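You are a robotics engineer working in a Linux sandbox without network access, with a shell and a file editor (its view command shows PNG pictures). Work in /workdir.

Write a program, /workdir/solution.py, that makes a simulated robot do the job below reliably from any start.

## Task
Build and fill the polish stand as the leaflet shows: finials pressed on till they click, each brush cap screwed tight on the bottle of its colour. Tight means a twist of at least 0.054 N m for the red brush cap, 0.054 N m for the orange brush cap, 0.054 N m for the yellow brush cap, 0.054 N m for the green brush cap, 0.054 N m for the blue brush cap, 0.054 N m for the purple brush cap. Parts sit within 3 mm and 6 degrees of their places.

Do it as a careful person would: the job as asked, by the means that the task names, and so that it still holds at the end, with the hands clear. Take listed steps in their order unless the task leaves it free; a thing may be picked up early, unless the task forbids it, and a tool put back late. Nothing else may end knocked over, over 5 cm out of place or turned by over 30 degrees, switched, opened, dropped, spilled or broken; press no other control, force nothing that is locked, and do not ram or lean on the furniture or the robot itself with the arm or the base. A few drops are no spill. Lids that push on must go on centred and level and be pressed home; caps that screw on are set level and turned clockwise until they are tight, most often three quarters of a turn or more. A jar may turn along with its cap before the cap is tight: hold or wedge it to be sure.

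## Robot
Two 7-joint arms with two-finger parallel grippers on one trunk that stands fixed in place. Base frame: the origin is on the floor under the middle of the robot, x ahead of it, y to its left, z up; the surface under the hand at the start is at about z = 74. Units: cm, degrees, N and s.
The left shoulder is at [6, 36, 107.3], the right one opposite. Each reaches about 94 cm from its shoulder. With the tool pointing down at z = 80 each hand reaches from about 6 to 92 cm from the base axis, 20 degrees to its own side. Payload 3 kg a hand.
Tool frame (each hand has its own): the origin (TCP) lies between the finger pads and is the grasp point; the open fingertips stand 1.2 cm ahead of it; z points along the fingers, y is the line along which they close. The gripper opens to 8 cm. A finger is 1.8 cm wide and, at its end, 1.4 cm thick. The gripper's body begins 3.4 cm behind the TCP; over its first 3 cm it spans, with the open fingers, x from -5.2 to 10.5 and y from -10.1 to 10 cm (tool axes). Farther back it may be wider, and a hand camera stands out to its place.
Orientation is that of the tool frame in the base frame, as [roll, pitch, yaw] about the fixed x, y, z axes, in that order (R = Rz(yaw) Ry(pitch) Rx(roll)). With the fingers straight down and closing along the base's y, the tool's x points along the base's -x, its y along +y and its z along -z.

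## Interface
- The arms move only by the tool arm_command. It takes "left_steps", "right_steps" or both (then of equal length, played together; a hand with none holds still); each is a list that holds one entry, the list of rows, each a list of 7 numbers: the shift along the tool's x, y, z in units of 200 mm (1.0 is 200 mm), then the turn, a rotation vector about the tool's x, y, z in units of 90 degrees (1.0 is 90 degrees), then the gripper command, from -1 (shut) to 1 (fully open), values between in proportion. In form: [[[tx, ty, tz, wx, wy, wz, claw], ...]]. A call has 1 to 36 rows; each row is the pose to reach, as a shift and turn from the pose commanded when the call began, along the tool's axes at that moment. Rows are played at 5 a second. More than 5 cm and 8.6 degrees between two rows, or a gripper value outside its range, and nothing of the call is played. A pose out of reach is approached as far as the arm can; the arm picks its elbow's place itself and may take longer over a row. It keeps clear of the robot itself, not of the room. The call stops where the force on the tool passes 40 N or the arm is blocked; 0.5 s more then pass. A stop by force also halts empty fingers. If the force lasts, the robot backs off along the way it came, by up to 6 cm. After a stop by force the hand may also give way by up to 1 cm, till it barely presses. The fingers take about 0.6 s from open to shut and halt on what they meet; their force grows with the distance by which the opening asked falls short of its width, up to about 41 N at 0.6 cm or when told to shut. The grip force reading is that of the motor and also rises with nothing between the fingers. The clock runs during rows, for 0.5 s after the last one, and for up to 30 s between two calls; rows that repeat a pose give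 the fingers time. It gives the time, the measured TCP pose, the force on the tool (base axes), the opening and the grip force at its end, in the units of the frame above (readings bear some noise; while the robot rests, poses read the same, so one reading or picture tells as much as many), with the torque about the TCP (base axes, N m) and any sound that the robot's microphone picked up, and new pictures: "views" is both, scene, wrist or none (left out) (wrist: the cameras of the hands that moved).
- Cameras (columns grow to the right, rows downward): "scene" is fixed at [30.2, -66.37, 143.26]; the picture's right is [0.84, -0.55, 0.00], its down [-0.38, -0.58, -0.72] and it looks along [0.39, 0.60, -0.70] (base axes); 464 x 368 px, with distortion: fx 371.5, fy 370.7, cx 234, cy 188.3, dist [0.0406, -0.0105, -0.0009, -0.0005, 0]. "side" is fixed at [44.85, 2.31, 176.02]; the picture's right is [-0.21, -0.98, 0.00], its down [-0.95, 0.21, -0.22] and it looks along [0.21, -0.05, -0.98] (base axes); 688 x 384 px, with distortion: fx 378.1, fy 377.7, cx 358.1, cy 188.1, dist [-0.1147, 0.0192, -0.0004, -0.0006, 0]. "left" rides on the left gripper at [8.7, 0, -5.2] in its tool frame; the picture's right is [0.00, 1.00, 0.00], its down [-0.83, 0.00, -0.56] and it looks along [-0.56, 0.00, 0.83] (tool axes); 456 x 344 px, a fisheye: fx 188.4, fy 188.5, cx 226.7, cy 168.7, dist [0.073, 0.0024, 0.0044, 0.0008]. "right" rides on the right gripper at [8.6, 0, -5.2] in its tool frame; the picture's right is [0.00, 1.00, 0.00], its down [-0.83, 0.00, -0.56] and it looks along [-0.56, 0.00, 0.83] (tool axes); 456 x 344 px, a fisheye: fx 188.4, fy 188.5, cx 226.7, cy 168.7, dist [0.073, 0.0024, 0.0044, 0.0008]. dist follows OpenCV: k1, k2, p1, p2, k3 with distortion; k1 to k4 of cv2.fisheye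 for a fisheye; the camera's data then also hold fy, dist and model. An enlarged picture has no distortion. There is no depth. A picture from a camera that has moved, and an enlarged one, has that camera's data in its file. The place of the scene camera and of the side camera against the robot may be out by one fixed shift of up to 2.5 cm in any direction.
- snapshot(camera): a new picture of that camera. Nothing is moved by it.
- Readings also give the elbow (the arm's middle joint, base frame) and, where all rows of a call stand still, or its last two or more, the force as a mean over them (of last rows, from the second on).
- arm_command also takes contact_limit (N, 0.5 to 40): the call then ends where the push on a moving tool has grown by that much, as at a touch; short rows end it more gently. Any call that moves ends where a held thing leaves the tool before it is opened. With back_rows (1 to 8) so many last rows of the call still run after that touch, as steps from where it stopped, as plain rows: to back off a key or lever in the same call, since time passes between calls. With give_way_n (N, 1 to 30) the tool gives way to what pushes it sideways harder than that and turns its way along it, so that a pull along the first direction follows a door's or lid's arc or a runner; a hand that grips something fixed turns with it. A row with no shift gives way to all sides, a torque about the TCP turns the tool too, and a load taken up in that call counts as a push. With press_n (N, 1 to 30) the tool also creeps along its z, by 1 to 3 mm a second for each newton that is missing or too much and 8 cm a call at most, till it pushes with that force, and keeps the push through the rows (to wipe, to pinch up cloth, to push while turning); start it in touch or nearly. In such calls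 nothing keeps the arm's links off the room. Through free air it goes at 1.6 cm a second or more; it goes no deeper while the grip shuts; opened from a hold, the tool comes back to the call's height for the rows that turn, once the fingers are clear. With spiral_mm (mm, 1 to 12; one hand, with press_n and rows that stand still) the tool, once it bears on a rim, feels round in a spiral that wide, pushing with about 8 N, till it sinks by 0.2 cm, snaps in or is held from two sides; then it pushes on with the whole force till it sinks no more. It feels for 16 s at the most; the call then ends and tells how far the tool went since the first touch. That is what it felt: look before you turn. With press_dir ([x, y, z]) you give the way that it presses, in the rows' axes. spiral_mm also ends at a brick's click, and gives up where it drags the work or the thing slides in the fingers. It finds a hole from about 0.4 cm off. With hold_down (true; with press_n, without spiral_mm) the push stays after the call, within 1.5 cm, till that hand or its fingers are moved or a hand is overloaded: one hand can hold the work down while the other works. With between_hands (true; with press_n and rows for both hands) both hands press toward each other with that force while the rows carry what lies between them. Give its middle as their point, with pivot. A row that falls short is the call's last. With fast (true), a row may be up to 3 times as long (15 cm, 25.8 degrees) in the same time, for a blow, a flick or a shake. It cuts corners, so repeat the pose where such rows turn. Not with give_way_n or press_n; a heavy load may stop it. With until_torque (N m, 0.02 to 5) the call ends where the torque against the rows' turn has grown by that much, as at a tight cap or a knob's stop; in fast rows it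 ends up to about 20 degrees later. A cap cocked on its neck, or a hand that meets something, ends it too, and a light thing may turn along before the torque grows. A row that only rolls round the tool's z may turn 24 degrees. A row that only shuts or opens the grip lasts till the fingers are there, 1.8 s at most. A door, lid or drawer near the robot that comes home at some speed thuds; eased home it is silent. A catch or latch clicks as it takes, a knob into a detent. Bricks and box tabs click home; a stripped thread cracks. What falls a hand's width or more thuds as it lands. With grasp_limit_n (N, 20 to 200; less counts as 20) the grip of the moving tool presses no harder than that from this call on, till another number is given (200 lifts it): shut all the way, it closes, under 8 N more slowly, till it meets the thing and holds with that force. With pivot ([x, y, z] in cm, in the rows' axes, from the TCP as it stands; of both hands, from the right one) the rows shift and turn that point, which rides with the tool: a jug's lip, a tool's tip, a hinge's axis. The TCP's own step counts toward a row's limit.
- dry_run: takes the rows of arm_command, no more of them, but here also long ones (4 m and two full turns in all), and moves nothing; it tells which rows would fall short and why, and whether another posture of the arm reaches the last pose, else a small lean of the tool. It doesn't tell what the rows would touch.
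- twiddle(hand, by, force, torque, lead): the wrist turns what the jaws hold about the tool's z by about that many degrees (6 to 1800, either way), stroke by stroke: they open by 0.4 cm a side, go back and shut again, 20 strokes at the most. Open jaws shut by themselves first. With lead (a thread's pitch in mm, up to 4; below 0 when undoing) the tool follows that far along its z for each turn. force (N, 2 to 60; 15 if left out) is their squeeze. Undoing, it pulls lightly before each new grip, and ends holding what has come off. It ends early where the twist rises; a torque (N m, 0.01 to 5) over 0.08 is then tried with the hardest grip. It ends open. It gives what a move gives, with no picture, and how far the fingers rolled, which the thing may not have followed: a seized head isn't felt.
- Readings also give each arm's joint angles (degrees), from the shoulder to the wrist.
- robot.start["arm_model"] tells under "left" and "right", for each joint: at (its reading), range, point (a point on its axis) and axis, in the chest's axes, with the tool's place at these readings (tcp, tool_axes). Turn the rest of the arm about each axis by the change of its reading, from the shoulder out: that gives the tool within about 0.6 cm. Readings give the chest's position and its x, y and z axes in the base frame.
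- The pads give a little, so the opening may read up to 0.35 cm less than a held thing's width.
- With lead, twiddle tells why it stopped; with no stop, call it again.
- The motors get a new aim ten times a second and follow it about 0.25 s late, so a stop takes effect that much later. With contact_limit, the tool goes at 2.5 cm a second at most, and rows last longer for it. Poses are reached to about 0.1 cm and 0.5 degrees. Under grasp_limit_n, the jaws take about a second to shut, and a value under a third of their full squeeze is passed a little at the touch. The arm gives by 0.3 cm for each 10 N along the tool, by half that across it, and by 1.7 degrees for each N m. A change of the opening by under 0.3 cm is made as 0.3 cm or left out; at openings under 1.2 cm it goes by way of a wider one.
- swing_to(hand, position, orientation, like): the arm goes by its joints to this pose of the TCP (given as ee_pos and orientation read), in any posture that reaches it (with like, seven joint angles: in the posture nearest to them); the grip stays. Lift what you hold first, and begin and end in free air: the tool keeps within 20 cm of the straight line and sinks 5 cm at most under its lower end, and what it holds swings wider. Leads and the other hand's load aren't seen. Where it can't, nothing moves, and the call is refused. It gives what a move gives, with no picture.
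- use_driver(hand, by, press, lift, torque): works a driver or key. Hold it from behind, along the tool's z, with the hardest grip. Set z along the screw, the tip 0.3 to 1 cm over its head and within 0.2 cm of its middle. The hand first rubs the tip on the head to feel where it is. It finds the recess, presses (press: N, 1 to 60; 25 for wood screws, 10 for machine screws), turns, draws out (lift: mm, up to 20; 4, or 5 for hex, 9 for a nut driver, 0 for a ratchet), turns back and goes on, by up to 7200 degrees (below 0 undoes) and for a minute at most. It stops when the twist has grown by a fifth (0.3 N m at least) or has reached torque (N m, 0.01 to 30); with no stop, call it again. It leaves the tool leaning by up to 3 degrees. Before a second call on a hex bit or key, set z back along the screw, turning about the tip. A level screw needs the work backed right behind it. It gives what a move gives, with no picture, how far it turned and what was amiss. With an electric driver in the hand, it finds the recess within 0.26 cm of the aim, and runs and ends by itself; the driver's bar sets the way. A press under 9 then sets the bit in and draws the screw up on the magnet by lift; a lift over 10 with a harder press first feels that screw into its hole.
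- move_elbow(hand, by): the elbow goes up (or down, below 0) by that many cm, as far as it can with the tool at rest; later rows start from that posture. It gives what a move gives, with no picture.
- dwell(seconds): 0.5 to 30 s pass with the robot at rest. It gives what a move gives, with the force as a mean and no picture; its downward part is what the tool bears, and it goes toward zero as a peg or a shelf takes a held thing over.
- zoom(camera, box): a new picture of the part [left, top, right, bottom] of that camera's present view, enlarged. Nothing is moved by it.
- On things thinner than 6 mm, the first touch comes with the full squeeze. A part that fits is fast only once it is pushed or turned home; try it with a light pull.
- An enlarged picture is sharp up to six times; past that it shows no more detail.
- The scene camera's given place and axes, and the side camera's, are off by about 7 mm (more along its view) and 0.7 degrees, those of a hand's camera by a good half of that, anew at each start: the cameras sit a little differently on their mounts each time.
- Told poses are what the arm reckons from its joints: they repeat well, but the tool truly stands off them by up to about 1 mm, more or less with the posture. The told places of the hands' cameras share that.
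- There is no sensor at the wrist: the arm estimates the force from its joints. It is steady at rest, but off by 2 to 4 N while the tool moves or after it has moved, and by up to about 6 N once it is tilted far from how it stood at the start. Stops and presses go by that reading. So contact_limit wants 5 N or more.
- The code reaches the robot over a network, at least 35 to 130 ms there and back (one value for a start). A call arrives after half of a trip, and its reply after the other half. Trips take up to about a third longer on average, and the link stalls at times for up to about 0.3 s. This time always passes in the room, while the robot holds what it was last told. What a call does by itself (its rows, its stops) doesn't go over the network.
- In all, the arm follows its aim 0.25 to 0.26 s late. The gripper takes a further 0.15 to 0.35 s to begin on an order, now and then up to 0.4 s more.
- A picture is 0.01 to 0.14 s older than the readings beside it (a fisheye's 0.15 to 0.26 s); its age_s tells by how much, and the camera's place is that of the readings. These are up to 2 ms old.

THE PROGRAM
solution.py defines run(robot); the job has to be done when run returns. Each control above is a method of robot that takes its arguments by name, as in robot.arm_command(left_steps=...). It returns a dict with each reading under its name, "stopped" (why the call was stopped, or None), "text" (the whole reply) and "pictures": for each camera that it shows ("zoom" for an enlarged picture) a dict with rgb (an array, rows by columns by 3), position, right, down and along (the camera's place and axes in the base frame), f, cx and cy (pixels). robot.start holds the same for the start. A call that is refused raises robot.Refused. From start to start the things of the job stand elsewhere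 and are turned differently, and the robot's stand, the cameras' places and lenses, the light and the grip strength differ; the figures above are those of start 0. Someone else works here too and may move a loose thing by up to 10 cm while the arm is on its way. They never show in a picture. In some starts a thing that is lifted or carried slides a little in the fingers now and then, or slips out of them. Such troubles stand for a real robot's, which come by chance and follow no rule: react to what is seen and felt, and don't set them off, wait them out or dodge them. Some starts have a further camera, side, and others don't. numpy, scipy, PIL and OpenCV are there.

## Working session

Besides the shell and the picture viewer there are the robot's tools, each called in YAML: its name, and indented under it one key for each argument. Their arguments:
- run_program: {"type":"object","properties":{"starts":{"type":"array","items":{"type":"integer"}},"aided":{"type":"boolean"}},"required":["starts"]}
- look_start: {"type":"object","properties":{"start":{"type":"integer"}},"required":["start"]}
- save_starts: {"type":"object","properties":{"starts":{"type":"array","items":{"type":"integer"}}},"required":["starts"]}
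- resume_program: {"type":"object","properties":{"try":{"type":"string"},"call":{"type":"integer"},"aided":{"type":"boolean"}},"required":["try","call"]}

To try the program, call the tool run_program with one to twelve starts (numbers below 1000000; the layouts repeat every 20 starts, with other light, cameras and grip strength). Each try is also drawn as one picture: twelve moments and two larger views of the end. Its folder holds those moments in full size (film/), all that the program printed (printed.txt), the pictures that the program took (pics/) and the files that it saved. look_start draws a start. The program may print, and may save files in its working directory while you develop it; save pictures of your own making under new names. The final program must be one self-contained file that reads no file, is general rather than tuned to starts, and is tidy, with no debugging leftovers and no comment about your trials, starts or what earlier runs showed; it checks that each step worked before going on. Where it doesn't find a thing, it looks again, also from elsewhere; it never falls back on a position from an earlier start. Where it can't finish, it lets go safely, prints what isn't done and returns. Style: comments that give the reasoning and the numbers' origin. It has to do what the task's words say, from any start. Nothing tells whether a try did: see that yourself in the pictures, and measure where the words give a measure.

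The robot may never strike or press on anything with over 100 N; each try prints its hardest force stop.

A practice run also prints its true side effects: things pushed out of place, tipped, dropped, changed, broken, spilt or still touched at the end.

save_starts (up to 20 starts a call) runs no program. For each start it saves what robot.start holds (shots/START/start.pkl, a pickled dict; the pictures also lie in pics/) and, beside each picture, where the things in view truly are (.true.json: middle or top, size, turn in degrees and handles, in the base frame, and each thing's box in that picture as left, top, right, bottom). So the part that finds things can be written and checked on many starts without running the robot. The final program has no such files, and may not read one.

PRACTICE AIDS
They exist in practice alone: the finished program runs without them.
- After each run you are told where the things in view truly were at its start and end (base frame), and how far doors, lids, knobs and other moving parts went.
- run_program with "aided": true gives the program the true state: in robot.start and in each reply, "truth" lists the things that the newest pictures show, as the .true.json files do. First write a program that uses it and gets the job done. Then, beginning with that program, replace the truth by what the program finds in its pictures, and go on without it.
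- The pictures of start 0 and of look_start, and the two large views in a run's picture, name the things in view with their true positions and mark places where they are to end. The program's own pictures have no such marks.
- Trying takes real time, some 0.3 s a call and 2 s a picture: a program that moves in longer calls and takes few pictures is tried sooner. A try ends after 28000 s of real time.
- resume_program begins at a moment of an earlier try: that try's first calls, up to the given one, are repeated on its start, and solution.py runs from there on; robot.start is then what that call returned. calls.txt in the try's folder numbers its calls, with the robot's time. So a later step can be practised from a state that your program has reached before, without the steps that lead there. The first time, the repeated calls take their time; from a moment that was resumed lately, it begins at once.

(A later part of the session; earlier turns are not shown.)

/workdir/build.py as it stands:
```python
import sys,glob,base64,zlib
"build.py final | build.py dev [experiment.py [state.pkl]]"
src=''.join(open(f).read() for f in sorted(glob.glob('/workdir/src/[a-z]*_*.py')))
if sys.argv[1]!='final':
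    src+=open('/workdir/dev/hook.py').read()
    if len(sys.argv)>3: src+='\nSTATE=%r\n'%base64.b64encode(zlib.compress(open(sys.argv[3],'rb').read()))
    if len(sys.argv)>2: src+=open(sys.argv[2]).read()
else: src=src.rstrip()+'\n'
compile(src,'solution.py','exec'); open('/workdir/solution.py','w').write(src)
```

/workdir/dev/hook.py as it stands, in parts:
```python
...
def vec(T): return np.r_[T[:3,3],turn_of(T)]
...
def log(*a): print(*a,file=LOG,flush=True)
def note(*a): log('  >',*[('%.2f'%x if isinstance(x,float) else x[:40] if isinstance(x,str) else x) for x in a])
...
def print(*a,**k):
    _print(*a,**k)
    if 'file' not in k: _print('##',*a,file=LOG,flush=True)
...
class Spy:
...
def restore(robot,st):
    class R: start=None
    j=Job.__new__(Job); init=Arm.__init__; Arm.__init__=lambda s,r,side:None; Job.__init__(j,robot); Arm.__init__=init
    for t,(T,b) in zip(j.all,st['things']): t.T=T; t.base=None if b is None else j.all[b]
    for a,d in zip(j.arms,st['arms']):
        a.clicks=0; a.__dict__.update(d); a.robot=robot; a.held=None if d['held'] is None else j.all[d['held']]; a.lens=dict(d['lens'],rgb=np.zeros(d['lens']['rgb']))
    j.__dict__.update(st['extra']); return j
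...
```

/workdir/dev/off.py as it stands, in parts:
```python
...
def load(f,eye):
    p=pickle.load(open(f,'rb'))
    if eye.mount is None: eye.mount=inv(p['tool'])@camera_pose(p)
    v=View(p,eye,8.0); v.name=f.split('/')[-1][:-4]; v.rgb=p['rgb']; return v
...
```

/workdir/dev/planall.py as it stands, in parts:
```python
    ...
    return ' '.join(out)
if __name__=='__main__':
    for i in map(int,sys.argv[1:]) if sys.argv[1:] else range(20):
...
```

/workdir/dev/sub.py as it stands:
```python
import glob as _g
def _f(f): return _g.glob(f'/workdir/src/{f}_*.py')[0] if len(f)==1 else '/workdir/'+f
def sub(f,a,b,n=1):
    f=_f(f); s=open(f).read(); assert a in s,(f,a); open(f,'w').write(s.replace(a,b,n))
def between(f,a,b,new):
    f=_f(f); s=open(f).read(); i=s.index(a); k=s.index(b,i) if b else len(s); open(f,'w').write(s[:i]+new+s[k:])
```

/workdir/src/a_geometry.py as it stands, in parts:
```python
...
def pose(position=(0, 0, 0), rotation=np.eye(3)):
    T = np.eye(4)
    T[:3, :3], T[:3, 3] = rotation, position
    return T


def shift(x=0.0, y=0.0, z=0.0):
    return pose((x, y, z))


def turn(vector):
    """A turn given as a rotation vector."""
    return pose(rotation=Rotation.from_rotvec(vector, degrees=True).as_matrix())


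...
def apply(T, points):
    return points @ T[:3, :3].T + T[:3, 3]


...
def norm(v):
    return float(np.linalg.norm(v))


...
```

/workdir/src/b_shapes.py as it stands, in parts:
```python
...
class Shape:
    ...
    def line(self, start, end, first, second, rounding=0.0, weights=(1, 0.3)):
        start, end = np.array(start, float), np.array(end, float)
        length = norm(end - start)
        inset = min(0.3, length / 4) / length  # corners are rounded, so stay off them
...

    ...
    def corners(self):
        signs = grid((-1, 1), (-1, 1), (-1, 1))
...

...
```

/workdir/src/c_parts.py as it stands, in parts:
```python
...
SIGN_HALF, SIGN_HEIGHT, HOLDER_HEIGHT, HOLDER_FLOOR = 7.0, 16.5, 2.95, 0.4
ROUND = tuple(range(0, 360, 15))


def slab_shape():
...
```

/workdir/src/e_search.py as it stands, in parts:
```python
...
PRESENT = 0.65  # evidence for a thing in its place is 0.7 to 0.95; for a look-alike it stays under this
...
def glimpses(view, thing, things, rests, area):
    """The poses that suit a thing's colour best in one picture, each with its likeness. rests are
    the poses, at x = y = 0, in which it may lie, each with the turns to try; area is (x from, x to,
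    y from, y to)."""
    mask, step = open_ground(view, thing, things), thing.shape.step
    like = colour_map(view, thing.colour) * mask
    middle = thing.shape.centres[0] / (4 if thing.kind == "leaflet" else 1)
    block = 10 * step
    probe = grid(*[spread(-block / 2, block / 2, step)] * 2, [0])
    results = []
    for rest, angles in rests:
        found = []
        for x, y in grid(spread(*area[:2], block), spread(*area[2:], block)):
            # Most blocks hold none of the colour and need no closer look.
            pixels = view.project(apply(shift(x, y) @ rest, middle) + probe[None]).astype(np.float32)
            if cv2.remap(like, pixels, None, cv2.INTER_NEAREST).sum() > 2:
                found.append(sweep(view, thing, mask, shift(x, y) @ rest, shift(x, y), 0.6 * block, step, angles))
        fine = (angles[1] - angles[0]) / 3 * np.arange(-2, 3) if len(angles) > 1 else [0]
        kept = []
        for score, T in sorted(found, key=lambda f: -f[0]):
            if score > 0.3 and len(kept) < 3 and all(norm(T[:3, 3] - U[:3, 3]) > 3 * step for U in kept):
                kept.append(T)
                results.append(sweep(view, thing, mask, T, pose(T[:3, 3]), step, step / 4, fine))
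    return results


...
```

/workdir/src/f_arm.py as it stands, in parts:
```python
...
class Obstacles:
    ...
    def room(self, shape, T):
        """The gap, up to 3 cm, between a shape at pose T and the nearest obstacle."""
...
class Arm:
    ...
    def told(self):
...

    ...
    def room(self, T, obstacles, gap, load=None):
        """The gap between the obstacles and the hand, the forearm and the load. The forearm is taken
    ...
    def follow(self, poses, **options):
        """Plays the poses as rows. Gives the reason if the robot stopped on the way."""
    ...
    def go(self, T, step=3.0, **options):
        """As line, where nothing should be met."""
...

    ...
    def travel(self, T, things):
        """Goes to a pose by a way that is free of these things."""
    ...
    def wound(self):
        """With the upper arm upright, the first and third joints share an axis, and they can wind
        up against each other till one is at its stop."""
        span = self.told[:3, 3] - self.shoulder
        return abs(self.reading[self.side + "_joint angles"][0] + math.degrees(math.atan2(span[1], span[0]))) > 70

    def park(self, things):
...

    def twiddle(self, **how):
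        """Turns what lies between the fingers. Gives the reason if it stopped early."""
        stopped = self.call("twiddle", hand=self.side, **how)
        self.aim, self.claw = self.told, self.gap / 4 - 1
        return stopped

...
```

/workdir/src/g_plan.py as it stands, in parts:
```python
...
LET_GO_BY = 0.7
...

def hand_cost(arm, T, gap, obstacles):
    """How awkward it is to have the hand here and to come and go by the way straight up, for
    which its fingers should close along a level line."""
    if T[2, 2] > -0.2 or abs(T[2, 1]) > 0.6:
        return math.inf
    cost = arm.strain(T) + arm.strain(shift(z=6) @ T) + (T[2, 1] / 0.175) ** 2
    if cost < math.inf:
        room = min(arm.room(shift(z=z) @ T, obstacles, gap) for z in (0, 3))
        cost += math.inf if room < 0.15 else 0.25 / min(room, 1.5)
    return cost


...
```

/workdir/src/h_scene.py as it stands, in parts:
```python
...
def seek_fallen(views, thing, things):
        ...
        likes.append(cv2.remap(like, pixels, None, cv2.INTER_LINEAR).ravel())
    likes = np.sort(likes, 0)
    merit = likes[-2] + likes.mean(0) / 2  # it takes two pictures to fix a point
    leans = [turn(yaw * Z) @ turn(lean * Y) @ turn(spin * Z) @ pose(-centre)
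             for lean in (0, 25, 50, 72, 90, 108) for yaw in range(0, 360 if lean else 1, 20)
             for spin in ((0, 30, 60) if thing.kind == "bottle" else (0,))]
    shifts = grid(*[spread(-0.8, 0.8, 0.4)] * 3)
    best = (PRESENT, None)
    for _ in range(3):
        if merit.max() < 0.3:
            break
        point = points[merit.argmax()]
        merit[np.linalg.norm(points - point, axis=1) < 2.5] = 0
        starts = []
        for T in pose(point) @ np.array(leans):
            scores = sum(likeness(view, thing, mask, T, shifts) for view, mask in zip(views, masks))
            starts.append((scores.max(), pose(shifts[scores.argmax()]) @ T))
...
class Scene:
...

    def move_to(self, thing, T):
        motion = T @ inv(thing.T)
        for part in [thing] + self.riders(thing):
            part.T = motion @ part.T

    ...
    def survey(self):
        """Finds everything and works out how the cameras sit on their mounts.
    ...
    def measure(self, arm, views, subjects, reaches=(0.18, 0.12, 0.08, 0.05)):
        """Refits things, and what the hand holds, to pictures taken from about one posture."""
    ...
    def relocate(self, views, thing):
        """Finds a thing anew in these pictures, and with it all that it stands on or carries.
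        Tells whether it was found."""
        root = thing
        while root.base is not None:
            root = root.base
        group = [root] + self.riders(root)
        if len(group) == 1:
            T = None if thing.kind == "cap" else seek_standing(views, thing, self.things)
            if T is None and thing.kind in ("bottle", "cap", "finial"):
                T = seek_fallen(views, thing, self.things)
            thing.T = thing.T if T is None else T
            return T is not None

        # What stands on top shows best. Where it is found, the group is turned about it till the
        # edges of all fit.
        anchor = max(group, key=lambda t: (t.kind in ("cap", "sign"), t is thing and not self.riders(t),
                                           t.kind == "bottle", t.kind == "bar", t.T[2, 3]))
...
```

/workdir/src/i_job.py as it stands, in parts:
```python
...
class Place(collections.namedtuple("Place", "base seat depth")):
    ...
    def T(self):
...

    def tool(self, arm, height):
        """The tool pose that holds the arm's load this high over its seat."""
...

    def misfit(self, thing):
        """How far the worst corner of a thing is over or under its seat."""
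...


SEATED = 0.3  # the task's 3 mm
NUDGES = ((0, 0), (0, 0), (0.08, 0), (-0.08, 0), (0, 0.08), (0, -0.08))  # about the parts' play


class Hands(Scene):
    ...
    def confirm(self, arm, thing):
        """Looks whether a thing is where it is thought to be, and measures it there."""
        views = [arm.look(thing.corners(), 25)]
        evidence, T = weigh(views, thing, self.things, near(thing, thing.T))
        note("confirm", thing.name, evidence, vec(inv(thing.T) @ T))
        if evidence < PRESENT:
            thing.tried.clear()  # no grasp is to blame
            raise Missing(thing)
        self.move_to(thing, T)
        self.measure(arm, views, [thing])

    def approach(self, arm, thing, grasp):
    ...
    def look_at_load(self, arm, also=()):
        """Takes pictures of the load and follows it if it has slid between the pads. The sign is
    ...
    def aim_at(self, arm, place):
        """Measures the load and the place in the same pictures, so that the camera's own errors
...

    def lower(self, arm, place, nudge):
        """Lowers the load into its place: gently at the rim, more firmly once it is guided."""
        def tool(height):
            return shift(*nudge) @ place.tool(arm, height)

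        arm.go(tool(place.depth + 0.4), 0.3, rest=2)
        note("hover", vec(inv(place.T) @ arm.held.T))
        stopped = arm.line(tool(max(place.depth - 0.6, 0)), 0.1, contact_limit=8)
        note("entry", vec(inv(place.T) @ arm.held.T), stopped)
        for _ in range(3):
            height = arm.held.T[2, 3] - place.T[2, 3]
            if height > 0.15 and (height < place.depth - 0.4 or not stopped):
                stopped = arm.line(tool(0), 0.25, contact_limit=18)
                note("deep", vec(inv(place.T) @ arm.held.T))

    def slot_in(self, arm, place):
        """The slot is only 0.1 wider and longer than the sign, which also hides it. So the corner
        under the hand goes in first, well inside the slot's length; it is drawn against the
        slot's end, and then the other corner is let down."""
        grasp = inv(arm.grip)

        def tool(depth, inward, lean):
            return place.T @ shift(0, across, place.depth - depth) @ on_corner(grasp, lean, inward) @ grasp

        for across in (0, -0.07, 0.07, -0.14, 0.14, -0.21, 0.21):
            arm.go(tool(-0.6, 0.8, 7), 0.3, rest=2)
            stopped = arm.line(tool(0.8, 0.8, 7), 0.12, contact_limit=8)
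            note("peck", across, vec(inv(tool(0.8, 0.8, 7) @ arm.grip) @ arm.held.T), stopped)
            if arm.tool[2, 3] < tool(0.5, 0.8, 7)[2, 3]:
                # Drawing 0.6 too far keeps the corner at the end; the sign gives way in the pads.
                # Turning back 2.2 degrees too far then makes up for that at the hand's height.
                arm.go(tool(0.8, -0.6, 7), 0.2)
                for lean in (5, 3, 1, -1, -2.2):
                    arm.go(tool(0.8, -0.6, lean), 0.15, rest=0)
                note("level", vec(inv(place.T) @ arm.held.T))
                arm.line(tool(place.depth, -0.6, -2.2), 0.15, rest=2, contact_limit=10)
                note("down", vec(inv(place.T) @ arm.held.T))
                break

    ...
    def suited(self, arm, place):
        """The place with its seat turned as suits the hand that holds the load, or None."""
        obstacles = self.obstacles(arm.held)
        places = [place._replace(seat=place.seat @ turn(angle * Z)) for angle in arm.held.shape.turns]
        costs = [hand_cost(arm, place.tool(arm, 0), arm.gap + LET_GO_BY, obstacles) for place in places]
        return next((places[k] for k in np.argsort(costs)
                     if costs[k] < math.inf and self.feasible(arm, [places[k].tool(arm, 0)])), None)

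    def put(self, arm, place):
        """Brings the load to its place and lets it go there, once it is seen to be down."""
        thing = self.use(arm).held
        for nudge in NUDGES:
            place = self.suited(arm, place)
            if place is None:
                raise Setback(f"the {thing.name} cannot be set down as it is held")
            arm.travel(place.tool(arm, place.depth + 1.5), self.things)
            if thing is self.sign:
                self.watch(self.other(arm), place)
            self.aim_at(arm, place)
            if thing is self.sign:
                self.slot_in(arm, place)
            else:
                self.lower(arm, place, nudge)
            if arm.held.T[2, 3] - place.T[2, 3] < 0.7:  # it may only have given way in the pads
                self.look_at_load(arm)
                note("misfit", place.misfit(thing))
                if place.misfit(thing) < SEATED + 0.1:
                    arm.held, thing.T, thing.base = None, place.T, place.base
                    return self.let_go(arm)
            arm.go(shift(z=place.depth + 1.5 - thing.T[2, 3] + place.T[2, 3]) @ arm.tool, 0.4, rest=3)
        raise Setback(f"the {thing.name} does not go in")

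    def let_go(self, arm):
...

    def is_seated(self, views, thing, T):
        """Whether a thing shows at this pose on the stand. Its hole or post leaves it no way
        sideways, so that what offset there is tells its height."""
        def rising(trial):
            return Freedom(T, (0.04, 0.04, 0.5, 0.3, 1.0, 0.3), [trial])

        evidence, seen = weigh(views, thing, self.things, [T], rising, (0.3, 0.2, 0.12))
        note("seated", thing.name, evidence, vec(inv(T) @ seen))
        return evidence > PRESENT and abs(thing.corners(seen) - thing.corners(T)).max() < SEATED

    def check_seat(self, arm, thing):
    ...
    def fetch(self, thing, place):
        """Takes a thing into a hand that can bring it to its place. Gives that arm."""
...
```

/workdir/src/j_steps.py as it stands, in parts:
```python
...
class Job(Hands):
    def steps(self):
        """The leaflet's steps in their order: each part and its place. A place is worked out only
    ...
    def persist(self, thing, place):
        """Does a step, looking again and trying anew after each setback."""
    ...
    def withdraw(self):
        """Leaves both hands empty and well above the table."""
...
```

```bash
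cd /workdir && cat > /tmp/e.py <<'EOF'
exec(open('/workdir/dev/sub.py').read())
sub('e','''            if score > 0.3 and len(kept) < 3 and all(norm(T[:3, 3] - U[:3, 3]) > 3 * step for U in kept):
''','''            fresh = all(norm(T[:3, 3] - U[:3, 3]) > 3 * step for U in kept)
            if score > 0.3 and len(kept) < 3 and fresh and T[0, 3] < area[1]:  # beyond that is the wall
''')
sub('f','''        span = self.told[:3, 3] - self.shoulder
        return abs(self.reading[self.side + "_joint angles"][0] + math.degrees(math.atan2(span[1], span[0]))) > 70
''','''        x, y, _ = self.told[:3, 3] - self.shoulder
        return abs(self.reading[self.side + "_joint angles"][0] + self.sign * math.degrees(math.atan2(y, x))) > 70
''')
sub('f','''    def twiddle(self, **how):''','''    def feel(self):
        """Rubs the load round on the rim that it rests on till it sinks in."""
        down = [float(v) for v in -self.tool[2, :3]]
        stopped = self.follow([self.sag @ self.aim] * 2, press_n=8, press_dir=down, spiral_mm=3)
        self.aim = self.told
        return stopped

    def twiddle(self, **how):''')
sub('h','''    def move_to(self, thing, T):''','''    @staticmethod
    def root(thing):
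        """The loose thing at the bottom of the pile that this one is part of."""
        while thing.base is not None:
            thing = thing.base
        return thing

    def move_to(self, thing, T):''')
sub('h','''        root = thing
        while root.base is not None:
            root = root.base
        group''','''        root = self.root(thing)
        group''')
sub('i','''        self.move_to(thing, T)
        self.measure(arm, views, [thing])
''','''        root = self.root(thing)
        self.move_to(root, T @ inv(thing.T) @ root.T)
        self.measure(arm, views, [thing])
''')
sub('i','''        return evidence > PRESENT and abs(thing.corners(seen) - thing.corners(T)).max() < SEATED
''','''        offsets = thing.corners(seen) - thing.corners(T)
        return evidence > PRESENT and max(abs(offsets[:, 2]).max(), norm(offsets.mean(0))) < SEATED
''')
sub('i','''            if arm.held.T[2, 3] - place.T[2, 3] < 0.7:  # it may only have given way in the pads
                self.look_at_load(arm)
                note("misfit", place.misfit(thing))
                if place.misfit(thing) < SEATED + 0.1:
                    arm.held, thing.T, thing.base = None, place.T, place.base
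                    return self.let_go(arm)
''','''            if thing.kind in LONG and thing.T[2, 3] - place.T[2, 3] < 0.7:
                self.look_at_load(arm)  # with one end held up, it may only have swung in the pads
            note("misfit", place.misfit(thing))
            if place.misfit(thing) < SEATED + 0.1:
                arm.held, thing.T, thing.base = None, place.T, place.base
                return self.let_go(arm)
''')
sub('c','''ROUND = tuple(range(0, 360, 15))
''','''ROUND = tuple(range(0, 360, 15))
LONG, SMALL = ("riser", "bar", "sign"), ("finial", "bottle", "cap")
''')
sub('h','''thing.kind in ("bottle", "cap", "finial"):''','''thing.kind in SMALL:''')
EOF
python3 /tmp/e.py
cat > dev/x12.py <<'EOF'
def lower_test(job,arm,place,offsets):
    thing=arm.held
    place=job.suited(arm,place)
    arm.travel(place.tool(arm,place.depth+1.5),job.things)
    job.aim_at(arm,place)
    for k,(off,own) in enumerate(offsets):
        job.lower(arm,place,off)
        h=thing.T[2,3]-place.T[2,3]
        log('TEST',thing.name,off,own,'h %.2f'%h,(thing.T-place.T)[:2,3])
        if h>0.3:
            if own:
                for r,a in [(0.12,a) for a in range(0,360,60)]+[(0.24,a) for a in range(0,360,45)]:
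                    arm.line(shift(off[0]+r*math.cos(math.radians(a)),off[1]+r*math.sin(math.radians(a)))@place.tool(arm,h-0.35),rest=1)
                    if thing.T[2,3]-place.T[2,3]<h-0.15: break
            else: arm.feel()
            log('RESULT',thing.name,own,'h %.2f'%(thing.T[2,3]-place.T[2,3]),(thing.T-place.T)[:2,3],arm.force)
        arm.go(shift(z=place.depth+1.5-thing.T[2,3]+place.T[2,3])@arm.tool,0.4,rest=3)
        arm.travel(place.tool(arm,place.depth+1.5),job.things)
        g=arm.grip.copy(); job.aim_at(arm,place); log('GRIPCHANGE',vec(arm.grip@inv(g)))
def run(robot):
  try:
    job=Job(Spy(robot)); job.survey()
    O=lambda r:[((r,0),0),((-r,0),1),((0,r),0),((0,-r),1),((-r*.7,-r*.7),0),((r*.7,r*.7),1)]
    for thing,place in job.steps():
        if thing.name in('riser','well bar') or thing is job.finials[0] or thing.name in ('orange bottle','orange cap'):
            log('==== STEP',thing.name)
            if thing.kind in SMALL or thing is job.bars[0]:
                arm=job.fetch(thing,place); lower_test(job,arm,place,O(0.15 if thing.kind in('cap','finial') else 0.22))
            job.persist(thing,place)
    job.withdraw()
  except Exception: print(traceback.format_exc()[-1500:])
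EOF
python3 build.py dev dev/x12.py
```

```text
(no output)
```

run_program:
  starts: [113,119,118]

```text
start 113: the program ran to its end; ended at 1403 s after 791 calls; force stops 1, the hardest at 40 N; side effects: none; picture: runs/038_start113/film.png
truly, at the start (base frame, cm): marble slab middle [67.5, -17.4, 78.0], turned -90.0 degrees; riser block middle [76.3, -42.6, 75.7], turned -100.0 degrees; well bar middle [53.6, -45.8, 74.7], turned -110.0 degrees; well bar middle [66.6, -47.2, 74.7], turned -83.0 degrees; colour sign middle [90.3, 0.3, 82.6], turned -78.0 degrees; red polish bottle middle [69.2, 9.3, 76.3], turned -114.0 degrees; orange polish bottle middle [54.9, -11.0, 76.3], turned -85.0 degrees; yellow polish bottle middle [60.8, 4.0, 76.3], turned -94.0 degrees; green polish bottle middle [48.8, 12.8, 76.3], turned -83.0 degrees; blue polish bottle middle [48.8, 6.0, 76.3], turned -82.0 degrees; purple polish bottle middle [68.1, 2.1, 76.3], turned -112.0 degrees; brass finial middle [78.1, -9.2, 74.9], turned -82.0 degrees; brass finial middle [78.3, -20.0, 74.9], turned -88.0 degrees; red brush cap middle [76.0, 12.3, 77.8], turned -86.0 degrees; orange brush cap middle [76.9, -0.3, 77.8], turned -86.0 degrees; yellow brush cap middle [75.4, 20.7, 77.8], turned -86.0 degrees
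truly, at the end (base frame, cm): marble slab middle [67.4, -17.4, 78.0], turned -90.0 degrees; riser block middle [68.6, -17.4, 77.9], turned -90.0 degrees; well bar middle [62.5, -17.4, 76.9], turned -90.0 degrees; well bar middle [68.6, -17.4, 80.3], turned -90.0 degrees; colour sign middle [90.3, 0.3, 82.6], turned -78.0 degrees; red polish bottle middle [69.2, 9.3, 76.3], turned -114.0 degrees; orange polish bottle middle [84.1, 7.2, 75.3], turned -136.0 degrees; yellow polish bottle middle [60.8, 4.0, 76.3], turned -94.0 degrees; green polish bottle middle [48.8, 12.8, 76.3], turned -83.0 degrees; blue polish bottle middle [48.8, 6.0, 76.3], turned -82.0 degrees; purple polish bottle middle [68.1, 2.1, 76.3], turned -112.0 degrees; brass finial middle [78.1, -9.2, 74.9], turned -82.0 degrees; brass finial middle [68.6, -7.6, 82.0], turned -165.0 degrees; red brush cap middle [75.9, 12.3, 77.8], turned -86.0 degrees; orange brush cap middle [85.6, 8.7, 75.3], turned 134.0 degrees; yellow brush cap middle [75.3, 20.7, 77.8], turned -86.0 degrees
Setback at the riser: the right hand was stopped: stopped in row 1 (right hand): the held thing left the tool; the commanded pose is now the measured one.
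Setback at the riser: the riser has slipped out of the fingers.
Setback at the well bar: the well bar cannot be set down as it is held.
Setback at the well bar: the well bar had to be put down.
Setback at the orange cap: the orange cap does not go in.
Setting the orange cap aside: the orange cap does not go in.
Setback at the orange cap: the orange cap had to be put down.
Setback at the orange cap: the orange cap does not go in.
Setting the orange cap aside: the orange cap does not go in.
Setback at the orange cap: the orange cap had to be put down.
Setback at the orange cap: the orange cap does not go in.
Setback at the orange cap: the orange cap is nowhere to be seen.
Traceback (most recent call last):
  File "solution.py", line 1983, in run
    job.persist(thing,place)
    ~~~~~~~~~~~^^^^^^^^^^^^^
  File "solution.py", line 1856, in persist
    raise setback
  File "solution.py", line 1851, in persist
    self.recover(thing, place, setback)
    ~~~~~~~~~~~~^^^^^^^^^^^^^^^^^^^^^^^
  File "solution.py", line 1838, in recover
    views = self.hunt(lost, found)
  File "solution.py", line 1356, in hunt
    raise Missing(thing, "is nowhere to be seen")
<run_path>.Missing: the orange cap is nowhere to be seen

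start 119: the program ran to its end; ended at 1006 s after 573 calls; force stops 0; side effects: none; picture: runs/038_start119/film.png
truly, at the start (base frame, cm): marble slab middle [64.5, -17.4, 78.0], turned -99.0 degrees; riser block middle [79.4, -43.5, 75.7], turned -88.0 degrees; well bar middle [47.0, -38.1, 74.7], turned -106.0 degrees; well bar middle [66.8, -47.9, 74.7], turned -104.0 degrees; colour sign middle [86.6, 4.9, 82.6], turned -67.0 degrees; red polish bottle middle [66.7, 8.1, 76.3], turned -77.0 degrees; orange polish bottle middle [50.7, -9.6, 76.3], turned -72.0 degrees; yellow polish bottle middle [64.2, 15.5, 76.3], turned -66.0 degrees; green polish bottle middle [61.5, 20.6, 76.3], turned -82.0 degrees; blue polish bottle middle [52.4, 3.2, 76.3], turned -59.0 degrees; purple polish bottle middle [63.9, 3.0, 76.3], turned -107.0 degrees; brass finial middle [77.6, -21.3, 74.9], turned -75.0 degrees; brass finial middle [77.0, -26.8, 74.9], turned -116.0 degrees; red brush cap middle [72.5, 14.5, 77.8], turned -91.0 degrees; orange brush cap middle [72.2, 1.9, 77.8], turned -91.0 degrees; yellow brush cap middle [72.8, 22.9, 77.8], turned -91.0 degrees
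truly, at the end (base frame, cm): marble slab middle [64.5, -17.4, 78.0], turned -98.0 degrees; riser block middle [65.6, -17.6, 77.9], turned -98.0 degrees; well bar middle [65.6, -17.6, 80.3], turned -99.0 degrees; well bar middle [59.5, -16.7, 76.9], turned -98.0 degrees; colour sign middle [86.6, 4.9, 82.6], turned -67.0 degrees; red polish bottle middle [66.7, 8.1, 76.3], turned -77.0 degrees; orange polish bottle middle [51.1, 9.7, 75.3], turned -92.0 degrees; yellow polish bottle middle [64.2, 15.5, 76.3], turned -66.0 degrees; green polish bottle middle [61.5, 20.6, 76.3], turned -82.0 degrees; blue polish bottle middle [52.4, 3.2, 76.3], turned -59.0 degrees; purple polish bottle middle [63.9, 3.0, 76.3], turned -107.0 degrees; brass finial middle [77.6, -21.3, 74.9], turned -75.0 degrees; brass finial middle [67.1, -7.9, 82.0], turned -110.0 degrees; red brush cap middle [72.5, 14.5, 77.8], turned -91.0 degrees; orange brush cap middle [50.9, 7.6, 75.3], turned 176.0 degrees; yellow brush cap middle [72.7, 22.9, 77.8], turned -91.0 degrees
Setback at the well bar: the well bar is not where it was.
Setback at the orange cap: the orange cap does not go in.
Setting the orange cap aside: the orange cap does not go in.
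Setback at the orange cap: the orange cap had to be put down.
Setback at the orange cap: the orange cap has slipped out of the fingers.
Setback at the orange cap: the orange cap is not where it was.
Setback at the orange cap: the orange cap is not where it was.
Setback at the orange cap: the orange cap is not where it was.
Traceback (most recent call last):
  File "solution.py", line 1983, in run
    job.persist(thing,place)
    ~~~~~~~~~~~^^^^^^^^^^^^^
  File "solution.py", line 1856, in persist
    raise setback
  File "solution.py", line 1852, in persist
    return self.install(thing, place)
           ~~~~~~~~~~~~^^^^^^^^^^^^^^
  File "solution.py", line 1787, in install
    arm = next((arm for arm in self.arms if arm.held), None) or self.fetch(thing, place)
                                                                ~~~~~~~~~~^^^^^^^^^^^^^^
  File "solution.py", line 1608, in fetch
    self.pick(thing, move)
    ~~~~~~~~~^^^^^^^^^^^^^
  File "solution.py", line 1424, in pick
    self.approach(arm, thing, grasp)
    ~~~~~~~~~~~~~^^^^^^^^^^^^^^^^^^^
  File "solution.py", line 1411, in approach
    self.confirm(arm, thing)
    ~~~~~~~~~~~~^^^^^^^^^^^^
  File "solution.py", line 1401, in confirm
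    raise Missing(thing)
<run_path>.Missing: the orange cap is not where it was

start 118: the program ran to its end; ended at 1414 s after 780 calls; force stops 0; side effects: none; picture: runs/038_start118/film.png
truly, at the start (base frame, cm): marble slab middle [63.7, -17.1, 78.0], turned -103.0 degrees; riser block middle [74.5, -45.4, 75.7], turned -89.0 degrees; well bar middle [57.6, -49.2, 74.7], turned -97.0 degrees; well bar middle [67.3, -45.0, 74.7], turned -89.0 degrees; colour sign middle [88.5, 1.8, 82.6], turned -59.0 degrees; red polish bottle middle [64.4, 5.9, 76.3], turned -70.0 degrees; orange polish bottle middle [46.2, -4.1, 76.3], turned -125.0 degrees; yellow polish bottle middle [66.4, 13.4, 76.3], turned -85.0 degrees; green polish bottle middle [66.9, 19.9, 76.3], turned -118.0 degrees; blue polish bottle middle [60.3, 11.3, 76.3], turned -125.0 degrees; purple polish bottle middle [58.3, 1.0, 76.3], turned -113.0 degrees; brass finial middle [79.4, -17.1, 74.9], turned -109.0 degrees; brass finial middle [76.7, -29.3, 74.9], turned -89.0 degrees; red brush cap middle [74.3, 14.0, 77.8], turned -80.0 degrees; orange brush cap middle [76.4, 1.6, 77.8], turned -80.0 degrees; yellow brush cap middle [72.9, 22.3, 77.8], turned -80.0 degrees
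truly, at the end (base frame, cm): marble slab middle [63.6, -17.1, 78.0], turned -103.0 degrees; riser block middle [64.8, -17.4, 77.9], turned -103.0 degrees; well bar middle [64.8, -17.4, 80.3], turned -103.0 degrees; well bar middle [58.8, -16.0, 76.9], turned -103.0 degrees; colour sign middle [88.5, 1.8, 82.6], turned -59.0 degrees; red polish bottle middle [64.4, 5.9, 76.3], turned -70.0 degrees; orange polish bottle middle [49.7, 7.9, 76.3], turned -134.0 degrees; yellow polish bottle middle [66.4, 13.4, 76.3], turned -85.0 degrees; green polish bottle middle [66.9, 19.9, 76.3], turned -118.0 degrees; blue polish bottle middle [60.3, 11.3, 76.3], turned -125.0 degrees; purple polish bottle middle [58.3, 1.0, 76.3], turned -113.0 degrees; brass finial middle [67.0, -7.8, 82.0], turned -81.0 degrees; brass finial middle [76.7, -29.3, 74.9], turned -89.0 degrees; red brush cap middle [74.2, 14.0, 77.8], turned -80.0 degrees; orange brush cap middle [49.7, 7.9, 78.5], turned 140.0 degrees; yellow brush cap middle [72.8, 22.3, 77.8], turned -80.0 degrees
Setback at the riser: the riser is not where it was.
Setback at the well bar: the well bar cannot be set down as it is held.
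Setback at the well bar: the well bar had to be put down.
Setback at the orange cap: the orange cap does not go in.
Setting the orange cap aside: the orange cap does not go in.
Setback at the orange cap: the orange cap had to be put down.
Setback at the orange cap: the orange cap does not go in.
Setting the orange cap aside: the orange cap does not go in.
Setback at the orange cap: the orange cap had to be put down.
Setback at the orange cap: the orange cap does not go in.
Setting the orange cap aside: the orange cap does not go in.
Setback at the orange cap: the orange cap had to be put down.
Traceback (most recent call last):
  File "solution.py", line 1983, in run
    job.persist(thing,place)
    ~~~~~~~~~~~^^^^^^^^^^^^^
  File "solution.py", line 1856, in persist
    raise setback
  File "solution.py", line 1851, in persist
    self.recover(thing, place, setback)
    ~~~~~~~~~~~~^^^^^^^^^^^^^^^^^^^^^^^
  File "solution.py", line 1829, in recover
    self.set_aside(arm)
    ~~~~~~~~~~~~~~^^^^^
  File "solution.py", line 1817, in set_aside
    raise Missing(thing, "had to be put down")
<run_path>.Missing: the orange cap had to be put down
```

```bash
cd /workdir && for s in 113 119 118; do echo == $s; grep -E "^TEST|^RESULT|spiral|^GRIPCH|^##" runs/038_start$s/log.txt | sed -e "s/{'press_n.*3}//" -e 's/  */ /g' | awk '/^GRIP/{printf " G%s\n", substr($0,11); next} {print}' | cut -c1-330 | head -88; done | head -130
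```

```text
== 113
## Setback at the riser: the right hand was stopped: stopped in row 1 (right hand): the held thing left the tool; the commanded pose is now the measured one.
## Setback at the riser: the riser has slipped out of the fingers.
TEST well bar (0.22, 0) 0 h 1.68 [0.3 0.03]
80 168 r 2 [62.49, -20.43, 77.72] [179.8, 0.3, 179.8] F [-0.6, -0.9, -0.2] g 3.21 38.8 the right tool went since the first touch: [-0.3, 0.0, -1.74] | stopped in row 2 (right hand): it sank and bears again, or is held from two sides; the commanded pose is now the measured one
RESULT well bar 0 h -0.04 [0.02 0.03] [-0.6 -0.9 -0.2]
 G [ 0.01 -0.01 -0.05 0.13 -0.01 -0.15]
TEST well bar (-0.22, 0) 1 h 0.04 [-0.14 0.04]
 G [-0.01 0. -0. 0.02 0.08 0.01]
TEST well bar (0, 0.22) 0 h 1.67 [0.05 0.24]
94 193 r 2 [62.42, -20.42, 77.68] [-178.6, 1.1, 179.1] F [-1.3, -1.5, 2.1] g 3.21 39.1 the right tool went since the first touch: [-0.09, -0.22, -1.73] | stopped in row 2 (right hand): it sank and bears again, or is held from two sides; the commanded pose is now the measured one
RESULT well bar 0 h -0.13 [ 0. -0.02] [-1.3 -1.5 2.1]
 G [ 0.01 -0.01 -0.05 -1.57 0.78 -0.43]
TEST well bar (0, -0.22) 1 h 1.68 [ 0.02 -0.26]
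RESULT well bar 1 h 1.38 [-0.02 -0.05] [ 1.2 0.9 -0.5]
 G [ 0.01 -0.01 -0.02 0.01 0.1 0.13]
TEST well bar (-0.154, -0.154) 0 h 0.01 [-0.08 -0.06]
 G [ 0. 0. -0. 0.04 0.02 0.06]
TEST well bar (0.154, 0.154) 1 h 1.69 [0.17 0.23]
RESULT well bar 1 h 1.44 [-0.07 0.09] [ 2.7 -2. 1.7]
 G [ 0. -0.01 -0.04 -0.46 0.36 0.28]
## Setback at the well bar: the well bar cannot be set down as it is held.
## Setback at the well bar: the well bar had to be put down.
TEST finial (0.15, 0) 0 h 0.75 [0.12 0.06]
201 358 r 2 [68.72, -7.6, 82.85] [-179.8, -15.3, -89.5] F [-1.0, -1.5, 2.7] g 1.48 39.1 the right tool went since the first touch: [-0.06, 0.0, -0.7] | stopped in row 2 (right hand): it sank and bears again, or is held from two sides; the commanded pose is now the measured one
RESULT finial 0 h 0.01 [0.04 0.08] [-1. -1.5 2.7]
 G [-0. 0. -0. -0.01 -0.07 -0. ]
TEST finial (-0.15, 0) 1 h 0.26 [-0.06 0. ]
 G [-0. 0. 0. -0.02 -0.02 -0.01]
TEST finial (0, 0.15) 0 h 0.87 [-0.08 0.18]
217 383 r 2 [68.67, -7.62, 82.87] [179.9, -15.3, -89.6] F [-0.6, -1.3, 1.5] g 1.48 38.9 the right tool went since the first touch: [0.07, -0.18, -0.84] | stopped in row 2 (right hand): it sank and bears again, or is held from two sides; the commanded pose is now the measured one
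RESULT finial 0 h 0.05 [0.01 0.02] [-0.6 -1.3 1.5]
 G [ 0. -0. -0. -0. 0.08 -0. ]
TEST finial (0, -0.15) 1 h 0.86 [-0.04 -0.16]
RESULT finial 1 h 0.69 [ 0.09 -0. ] [-5.5 -3.1 5.9]
 G [ 0. 0. -0.01 -0. -0.01 -0. ]
TEST finial (-0.105, -0.105) 0 h 0.11 [-0.02 -0.03]
 G [ 0. -0.01 0. -0. -0.03 -0. ]
TEST finial (0.105, 0.105) 1 h 0.75 [0.1 0.04]
RESULT finial 1 h 0.57 [0.08 0.16] [-5.5 -6.1 4.8]
 G [ 0.03 -0.01 -0.03 -0. 0.37 -0. ]
TEST orange bottle (0.22, 0) 0 h 1.42 [0.33 0.14]
283 474 r 2 [62.45, -17.34, 79.41] [-180.0, -0.1, -179.8] F [0.2, -1.0, 1.7] g 2.56 38.6 the right tool went since the first touch: [-0.34, -0.01, -1.39] | stopped in row 2 (right hand): it sank and bears again, or is held from two sides; the commanded pose is now the measured one
RESULT orange bottle 0 h 0.04 [-0.04 0.09] [ 0.2 -1. 1.7]
 G [ 0.01 -0. -0. 0.03 0.13 -0.01]
TEST orange bottle (-0.22, 0) 1 h -0.00 [-0.12 -0.01]
 G [-0. -0. 0. -0.04 -0.03 0.02]
TEST orange bottle (0, 0.22) 0 h 1.40 [0.13 0.24]
297 497 r 2 [62.43, -17.45, 79.4] [179.9, 0.0, -179.8] F [-1.3, -1.8, 2.8] g 2.56 39.0 the right tool went since the first touch: [-0.06, -0.29, -1.4] | stopped in row 2 (right hand): it sank and bears again, or is held from two sides; the commanded pose is now the measured one
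RESULT orange bottle 0 h 0.01 [ 0.04 -0.02] [-1.3 -1.8 2.8]
 G [ 0. 0. -0. 0.06 0.03 -0. ]
TEST orange bottle (0, -0.22) 1 h 1.44 [ 0.08 -0.22]
RESULT orange bottle 1 h 1.08 [-0.06 -0.08] [2.8 2. 0.3]
 G [-0.01 -0. 0.01 -0.05 0.16 0.02]
TEST orange bottle (-0.154, -0.154) 0 h 0.14 [-0.07 -0.05]
 G [ 0. 0. -0.01 0.09 -0.15 -0.06]
TEST orange bottle (0.154, 0.154) 1 h 1.45 [0.13 0.19]
RESULT orange bottle 1 h 1.09 [-0.05 0.12] [ 0.3 -0.7 -0.9]
 G [-0.01 -0. 0.29 -0.14 -0.02 -0.04]
TEST orange cap (0.15, 0) 0 h 0.63 [ 0.21 -0.09]
356 593 l 2 [62.53, -17.33, 83.09] [179.3, 14.5, 89.9] F [-2.0, 0.7, 2.8] g 1.65 39.0 the left tool went since the first touch: [-0.03, 0.16, -0.58] | stopped in row 2 (left hand): it sank and bears again, or is held from two sides; the commanded pose is now the measured one
RESULT orange cap 0 h 0.05 [0.17 0.03] [-2. 0.7 2.8]
 G [-0.02 0.01 0.05 0.12 -0.93 -0.03]
TEST orange cap (-0.15, 0) 1 h 1.44 [ 0.01 -0.04]
RESULT orange cap 1 h 1.43 [-0.09 -0.28] [-2.4 3.2 5.7]
 G [-0.01 0.02 0.01 0.17 -0.04 -0.04]
TEST orange cap (0, 0.15) 0 h 1.40 [0.11 0.05]
389 652 l 2 [62.51, -17.17, 83.07] [179.4, 14.8, 65.6] F [-1.0, 1.0, 0.4] g 1.65 39.3 the left tool went since the first touch: [0.18, 0.42, -1.41] | stopped in row 2 (left hand): it sank and bears again, or is held from two sides; the commanded pose is now the measured one
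RESULT orange cap 0 h -0.03 [0.26 0.45] [-1. 1. 0.4]
 G [ 0.04 0.01 -0.06 0.21 0.05 -0.05]
TEST orange cap (0, -0.15) 1 h 1.46 [ 0.18 -0.22]
RESULT orange cap 1 h 1.43 [-0.03 -0.34] [-1.3 1.7 5.7]
 G [-0. -0.01 0.01 -0.36 0.05 0.09]
TEST orange cap (-0.105, -0.105) 0 h 1.41 [ 0.07 -0.13]
422 721 l 2 [62.41, -18.26, 84.46] [178.7, 13.7, 70.0] F [2.1, 2.2, 8.5] g 1.65 38.9 the left tool went since the first touch: [0.11, -0.25, 0.0]
RESULT orange cap 0 h 1.42 [ 0.24 -0.42] [2.1 2.2 8.5]
 G [ 0. -0. -0.01 -0.27 -0.29 0.06]
TEST orange cap (0.105, 0.105) 1 h 1.44 [ 0.28 -0.05]
RESULT orange cap 1 h 1.42 [ 0.32 -0.17] [-3.5 0.6 5.2]
 G [-0.01 -0.01 0.01 -0.09 0.03 0.02]
## Setback at the orange cap: the orange cap does not go in.
## Setting the orange cap aside: the orange cap does not go in.
## Setback at the orange cap: the orange cap had to be put down.
## Setback at the orange cap: the orange cap does not go in.
## Setting the orange cap aside: the orange cap does not go in.
## Setback at the orange cap: the orange cap had to be put down.
## Setback at the orange cap: the orange cap does not go in.
## Setback at the orange cap: the orange cap is nowhere to be seen.
## Traceback (most recent call last):
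== 119
TEST well bar (0.22, 0) 0 h 1.79 [0.18 0.06]
66 142 r 2 [59.0, -19.6, 77.62] [179.4, 0.3, 171.6] F [-0.2, -0.8, 0.3] g 3.22 33.6 the right tool went since the first touch: [-0.33, -0.05, -1.75] | stopped in row 2 (right hand): it sank and bears again, or is held from two sides; the commanded pose is now the measured one
RESULT well bar 0 h 0.03 [-0.12 0.01] [-0.2 -0.8 0.3]
 G [ 0.01 -0.01 -0.06 0.62 0.14 -0.08]
TEST well bar (-0.22, 0) 1 h 0.04 [-0.17 -0.01]
 G [ 0. 0.01 -0. -0.07 -0.19 0.04]
TEST well bar (0, 0.22) 0 h 1.68 [0.01 0.14]
80 169 r 2 [58.98, -19.64, 77.63] [179.8, 0.2, 171.3] F [0.2, -1.0, 0.7] g 3.22 34.2 the right tool went since the first touch: [-0.13, -0.15, -1.68] | stopped in row 2 (right hand): it sank and bears again, or is held from two sides; the commanded pose is now the measured one
RESULT well bar 0 h -0.03 [-0.07 -0.01] [ 0.2 -1. 0.7]
 G [ 0. 0. -0.01 -0.27 0.08 0.05]
TEST well bar (0, -0.22) 1 h 1.73 [ 0.07 -0.2 ]
RESULT well bar 1 h 1.46 [-0.11 -0.04] [1.8 1.4 2.5]
 G [-0. -0. -0.01 -0.09 0.14 -0.13]
TEST well bar (-0.154, -0.154) 0 h 0.06 [-0.12 -0.06]
 G [ 0. -0. 0.01 0.03 -0.2 0.02]
TEST well bar (0.154, 0.154) 1 h 1.66 [0.13 0.1 ]
RESULT well bar 1 h 1.22 [-0. -0.03] [-3.6 2.4 1.7]
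 G [ 0. -0. -0. -0.1 0.15 -0.09]
## Setback at the well bar: the well bar is not where it was.
TEST finial (0.15, 0) 0 h 0.86 [0.18 0. ]
179 316 r 2 [67.14, -7.88, 82.75] [179.7, 0.2, -99.1] F [-1.1, -1.4, 2.5] g 1.51 33.5 the right tool went since the first touch: [-0.19, 0.07, -0.86] | stopped in row 2 (right hand): it sank and bears again, or is held from two sides; the commanded pose is now the measured one
RESULT finial 0 h 0.02 [-0. 0.07] [-1.1 -1.4 2.5]
 G [-0.01 -0. -0.02 -0.01 0.26 0. ]
TEST finial (-0.15, 0) 1 h 0.08 [0. 0.06]
 G [-0. 0. -0. -0.02 0.18 0. ]
TEST finial (0, 0.15) 0 h 0.02 [0.07 0.09]
 G [-0. -0. -0. -0.03 0.18 0. ]
TEST finial (0, -0.15) 1 h 0.82 [ 0.02 -0.13]
RESULT finial 1 h 0.66 [ 0.07 -0.01] [-1.7 2.9 6.4]
 G [ 0. 0. -0. -0.01 -0.12 -0. ]
TEST finial (-0.105, -0.105) 0 h 0.51 [-0.04 -0.02]
207 359 r 2 [67.14, -7.92, 82.74] [179.6, 0.2, -98.8] F [-0.8, -2.4, 2.6] g 1.51 34.5 the right tool went since the first touch: [0.08, 0.07, 0.01] | stopped in row 2 (right hand): it sank and bears again, or is held from two sides; the commanded pose is now the measured one
RESULT finial 0 h 0.02 [0.05 0.02] [-0.8 -2.4 2.6]
 G [-0. -0. 0. -0.05 -0.13 0. ]
TEST finial (0.105, 0.105) 1 h 0.68 [0.08 0.09]
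RESULT finial 1 h 0.29 [0.05 0.06] [-1.2 -0.4 1.4]
 G [-0. -0. -0. -0.06 0.32 0. ]
TEST orange bottle (0.22, 0) 0 h 1.38 [0.41 0.08]
255 428 r 2 [59.56, -16.6, 79.4] [-179.9, -0.2, 171.6] F [-1.2, -2.0, 2.3] g 2.57 34.4 the right tool went since the first touch: [-0.37, 0.04, -1.38] | stopped in row 2 (right hand): it sank and bears again, or is held from two sides; the commanded pose is now the measured one
RESULT orange bottle 0 h -0.01 [-0.02 0.07] [-1.2 -2. 2.3]
```

```bash
cd /workdir && cat > /tmp/e.py <<'EOF'
exec(open('/workdir/dev/sub.py').read())
between('i','    def lower(self, arm, place, nudge):','    def slot_in(','''    def lower(self, arm, place):
        """Lowers the load into its place: gently at the rim, more firmly once it is guided. The
        parts have under 0.1 cm of play, so now and then one has to feel its way off a rim."""
        def height(tool):
            return (tool @ arm.grip - place.T)[2, 3]

        arm.go(place.tool(arm, place.depth + 0.4), 0.3, rest=2)
        note("hover", vec(inv(place.T) @ arm.held.T))
        for goal, step, limit in ((max(place.depth - 0.6, 0), 0.1, 8), (0, 0.25, 18)):
            if height(arm.tool) > goal + 0.15:
                aim = arm.sag @ arm.aim
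                arm.line(shift(z=goal - height(aim)) @ aim, step, contact_limit=limit)
            if place.depth and height(arm.tool) > goal + SEATED:
                note("rim", vec(inv(place.T) @ arm.held.T))
                arm.feel()
        note("deep", vec(inv(place.T) @ arm.held.T))

''')
sub('i','''NUDGES = ((0, 0), (0, 0), (0.08, 0), (-0.08, 0), (0, 0.08), (0, -0.08))  # about the parts' play
''','')
sub('i','for nudge in NUDGES:','for _ in range(3):')
sub('i','self.lower(arm, place, nudge)','self.lower(arm, place)')
sub('f','''        stopped = self.follow([self.sag @ self.aim] * 2, press_n=8, press_dir=down, spiral_mm=3)
        self.aim = self.told
        return stopped
''','''        self.follow([self.sag @ self.aim] * 2, press_n=8, press_dir=down, spiral_mm=3)
        self.aim = self.told
''')
sub('g','def hand_cost(arm, T, gap, obstacles):','def hand_cost(arm, T, gap, obstacles, slack=0.0):')
sub('g','room = min(arm.room(shift(z=z) @ T, obstacles, gap) for z in (0, 3))','room = slack + min(arm.room(shift(z=z) @ T, obstacles, gap) for z in (0, 3))')
sub('i','''        costs = [hand_cost(arm, place.tool(arm, 0), arm.gap + LET_GO_BY, obstacles) for place in places]
''','''        # The load never lies in the fingers quite as planned, hence the slack.
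        costs = [hand_cost(arm, place.tool(arm, 0), arm.gap + LET_GO_BY, obstacles, 0.2) for place in places]
''')
EOF
python3 /tmp/e.py; grep -h "slipped" -B3 -A25 runs/038_start113/log.txt | head -60 | cut -c1-200; ls runs/037_start117/st_*; cat > /tmp/a.py <<'EOF'
exec(open('/workdir/dev/planall.py').read().replace("__name__=='__main__'","False"))
j=restore(None,pickle.load(open('runs/037_start117/st_06.pkl','rb')))
b=j.bottles['blue']
T=pose([61.07,-36.25,75.8])@turn([-111.04,40.88,96.72]); print(T, apply(T,2.35*Z))
EOF
python3 /tmp/a.py
```

```text
37 92 r  1  [76.1, -43.62, 86.13] [-179.9, -20.0, -99.9] F [0.5, 0.0, 0.1] g 3.59 0.0 stopped in row 1 (right hand): the held thing left the tool; the commanded pose is now the measured one
## Setback at the riser: the right hand was stopped: stopped in row 1 (right hand): the held thing left the tool; the commanded pose is now the measured one.
38 95 r  10 {'contact_limit': 15} [76.08, -43.66, 90.12] [-179.9, -20.0, -99.9] F [0.0, 0.0, -0.2] g 0.0 30.1 
## Setback at the riser: the riser has slipped out of the fingers.
39 96 r  2  [76.08, -43.66, 90.12] [-179.9, -20.0, -99.9] F [0.0, -0.1, -0.2] g 0.8 0.0 
40 99 r  10 {'contact_limit': 15} [76.12, -43.65, 94.15] [-179.9, -20.0, -99.9] F [0.9, 0.7, -1.1] g 0.8 0.0 
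41 103 r  15  [69.11, -42.71, 102.31] [-179.9, -10.0, -179.9] F [1.1, 0.2, 0.1] g 0.8 0.1 
43 106 r  14  [74.92, -47.31, 102.8] [179.9, -14.9, -105.0] F [-0.9, 0.9, 1.2] g 0.8 0.0 
  > seated riser 0.16 [ 0.01 -0.   -0.07  0.08  0.37 -0.09]
  > found riser [ 77.59 -42.59  74.     0.    -0.   -99.5 ]
  > plan riser right [  0.93  -0.     2.59 179.32  -0.    15.69] 0.50
45 110 r  2  [74.96, -47.37, 102.8] [179.9, -14.9, -105.0] F [-0.2, 0.7, 0.7] g 5.78 0.1 
46 112 r  9  [77.43, -43.43, 82.59] [-179.8, -10.1, -99.6] F [0.2, -0.2, -0.5] g 5.78 0.1 
  > confirm riser 0.95 [ 0.11  0.01  0.   -0.    0.    0.03]
   measure [17] sag [ 0.06 -0.08 -0.04] riser 0.88/108 [-0.   -0.    0.03]
48 114 r  3 {'contact_limit': 10} [77.38, -43.49, 80.16] [-179.8, -10.1, -99.6] F [2.1, 0.1, -0.2] g 5.78 0.0 
49 117 r  11 {'contact_limit': 10} [77.37, -43.49, 76.63] [-179.8, -10.1, -99.6] F [1.2, 0.1, 0.8] g 5.78 0.0 
50 119 r  2  [77.35, -43.49, 76.63] [-179.9, -10.1, -99.6] F [2.1, -0.1, 0.5] g 4.6 38.7 
   measure [18] sag [ 0.04 -0.02 -0.02] riser 0.91/58 [ 0.04 -0.05  0.1 ]
  > grip [ 0.05  0.05  0.02 -0.03 -0.08 -0.26]
52 121 r  8  [77.35, -43.58, 82.14] [-179.9, -10.1, -99.6] F [0.0, -0.3, -2.6] g 4.58 38.8 
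53 122 r  1  [77.33, -43.52, 86.09] [-179.9, -10.1, -99.6] F [0.3, 1.4, -2.6] g 4.58 39.0 
54 124 r  10  [68.66, -18.22, 86.07] [-179.9, -10.1, -90.6] F [0.6, -1.3, -1.8] g 4.58 39.1 
  > in hand 0.98 58.20
   measure [19, 20] sag [ 0.02 -0.04 -0.02] slab 0.95/107 [ 0.11  0.01 -0.06]
   measure [19, 20] sag [-0.   -0.05 -0.01] slab 0.88/107 [ 0.   -0.01  0.01] riser 0.93/100 [-0.01 -0.    0.03  0.01  0.16  0.  ]
57 126 r  6  [68.69, -18.35, 84.95] [-179.9, -10.1, -90.6] F [-0.7, -0.8, -1.1] g 4.58 39.1 
  > hover [-0.07  0.05  6.13 -0.01 -0.17 -0.23]
58 129 r  11 {'contact_limit': 8} [68.68, -18.4, 83.96] [-179.9, -10.1, -90.6] F [0.8, -1.4, -2.0] g 4.58 38.3 
runs/037_start117/st_00.pkl
runs/037_start117/st_01.pkl
runs/037_start117/st_02.pkl
runs/037_start117/st_03.pkl
runs/037_start117/st_04.pkl
runs/037_start117/st_05.pkl
runs/037_start117/st_06.pkl
[[  0.11  -0.66  -0.75  61.07]
 [ -0.08  -0.75   0.65 -36.25]
 [ -0.99  -0.01  -0.13  75.8 ]
 [  0.     0.     0.     1.  ]] [ 59.32 -34.72  75.49]
```

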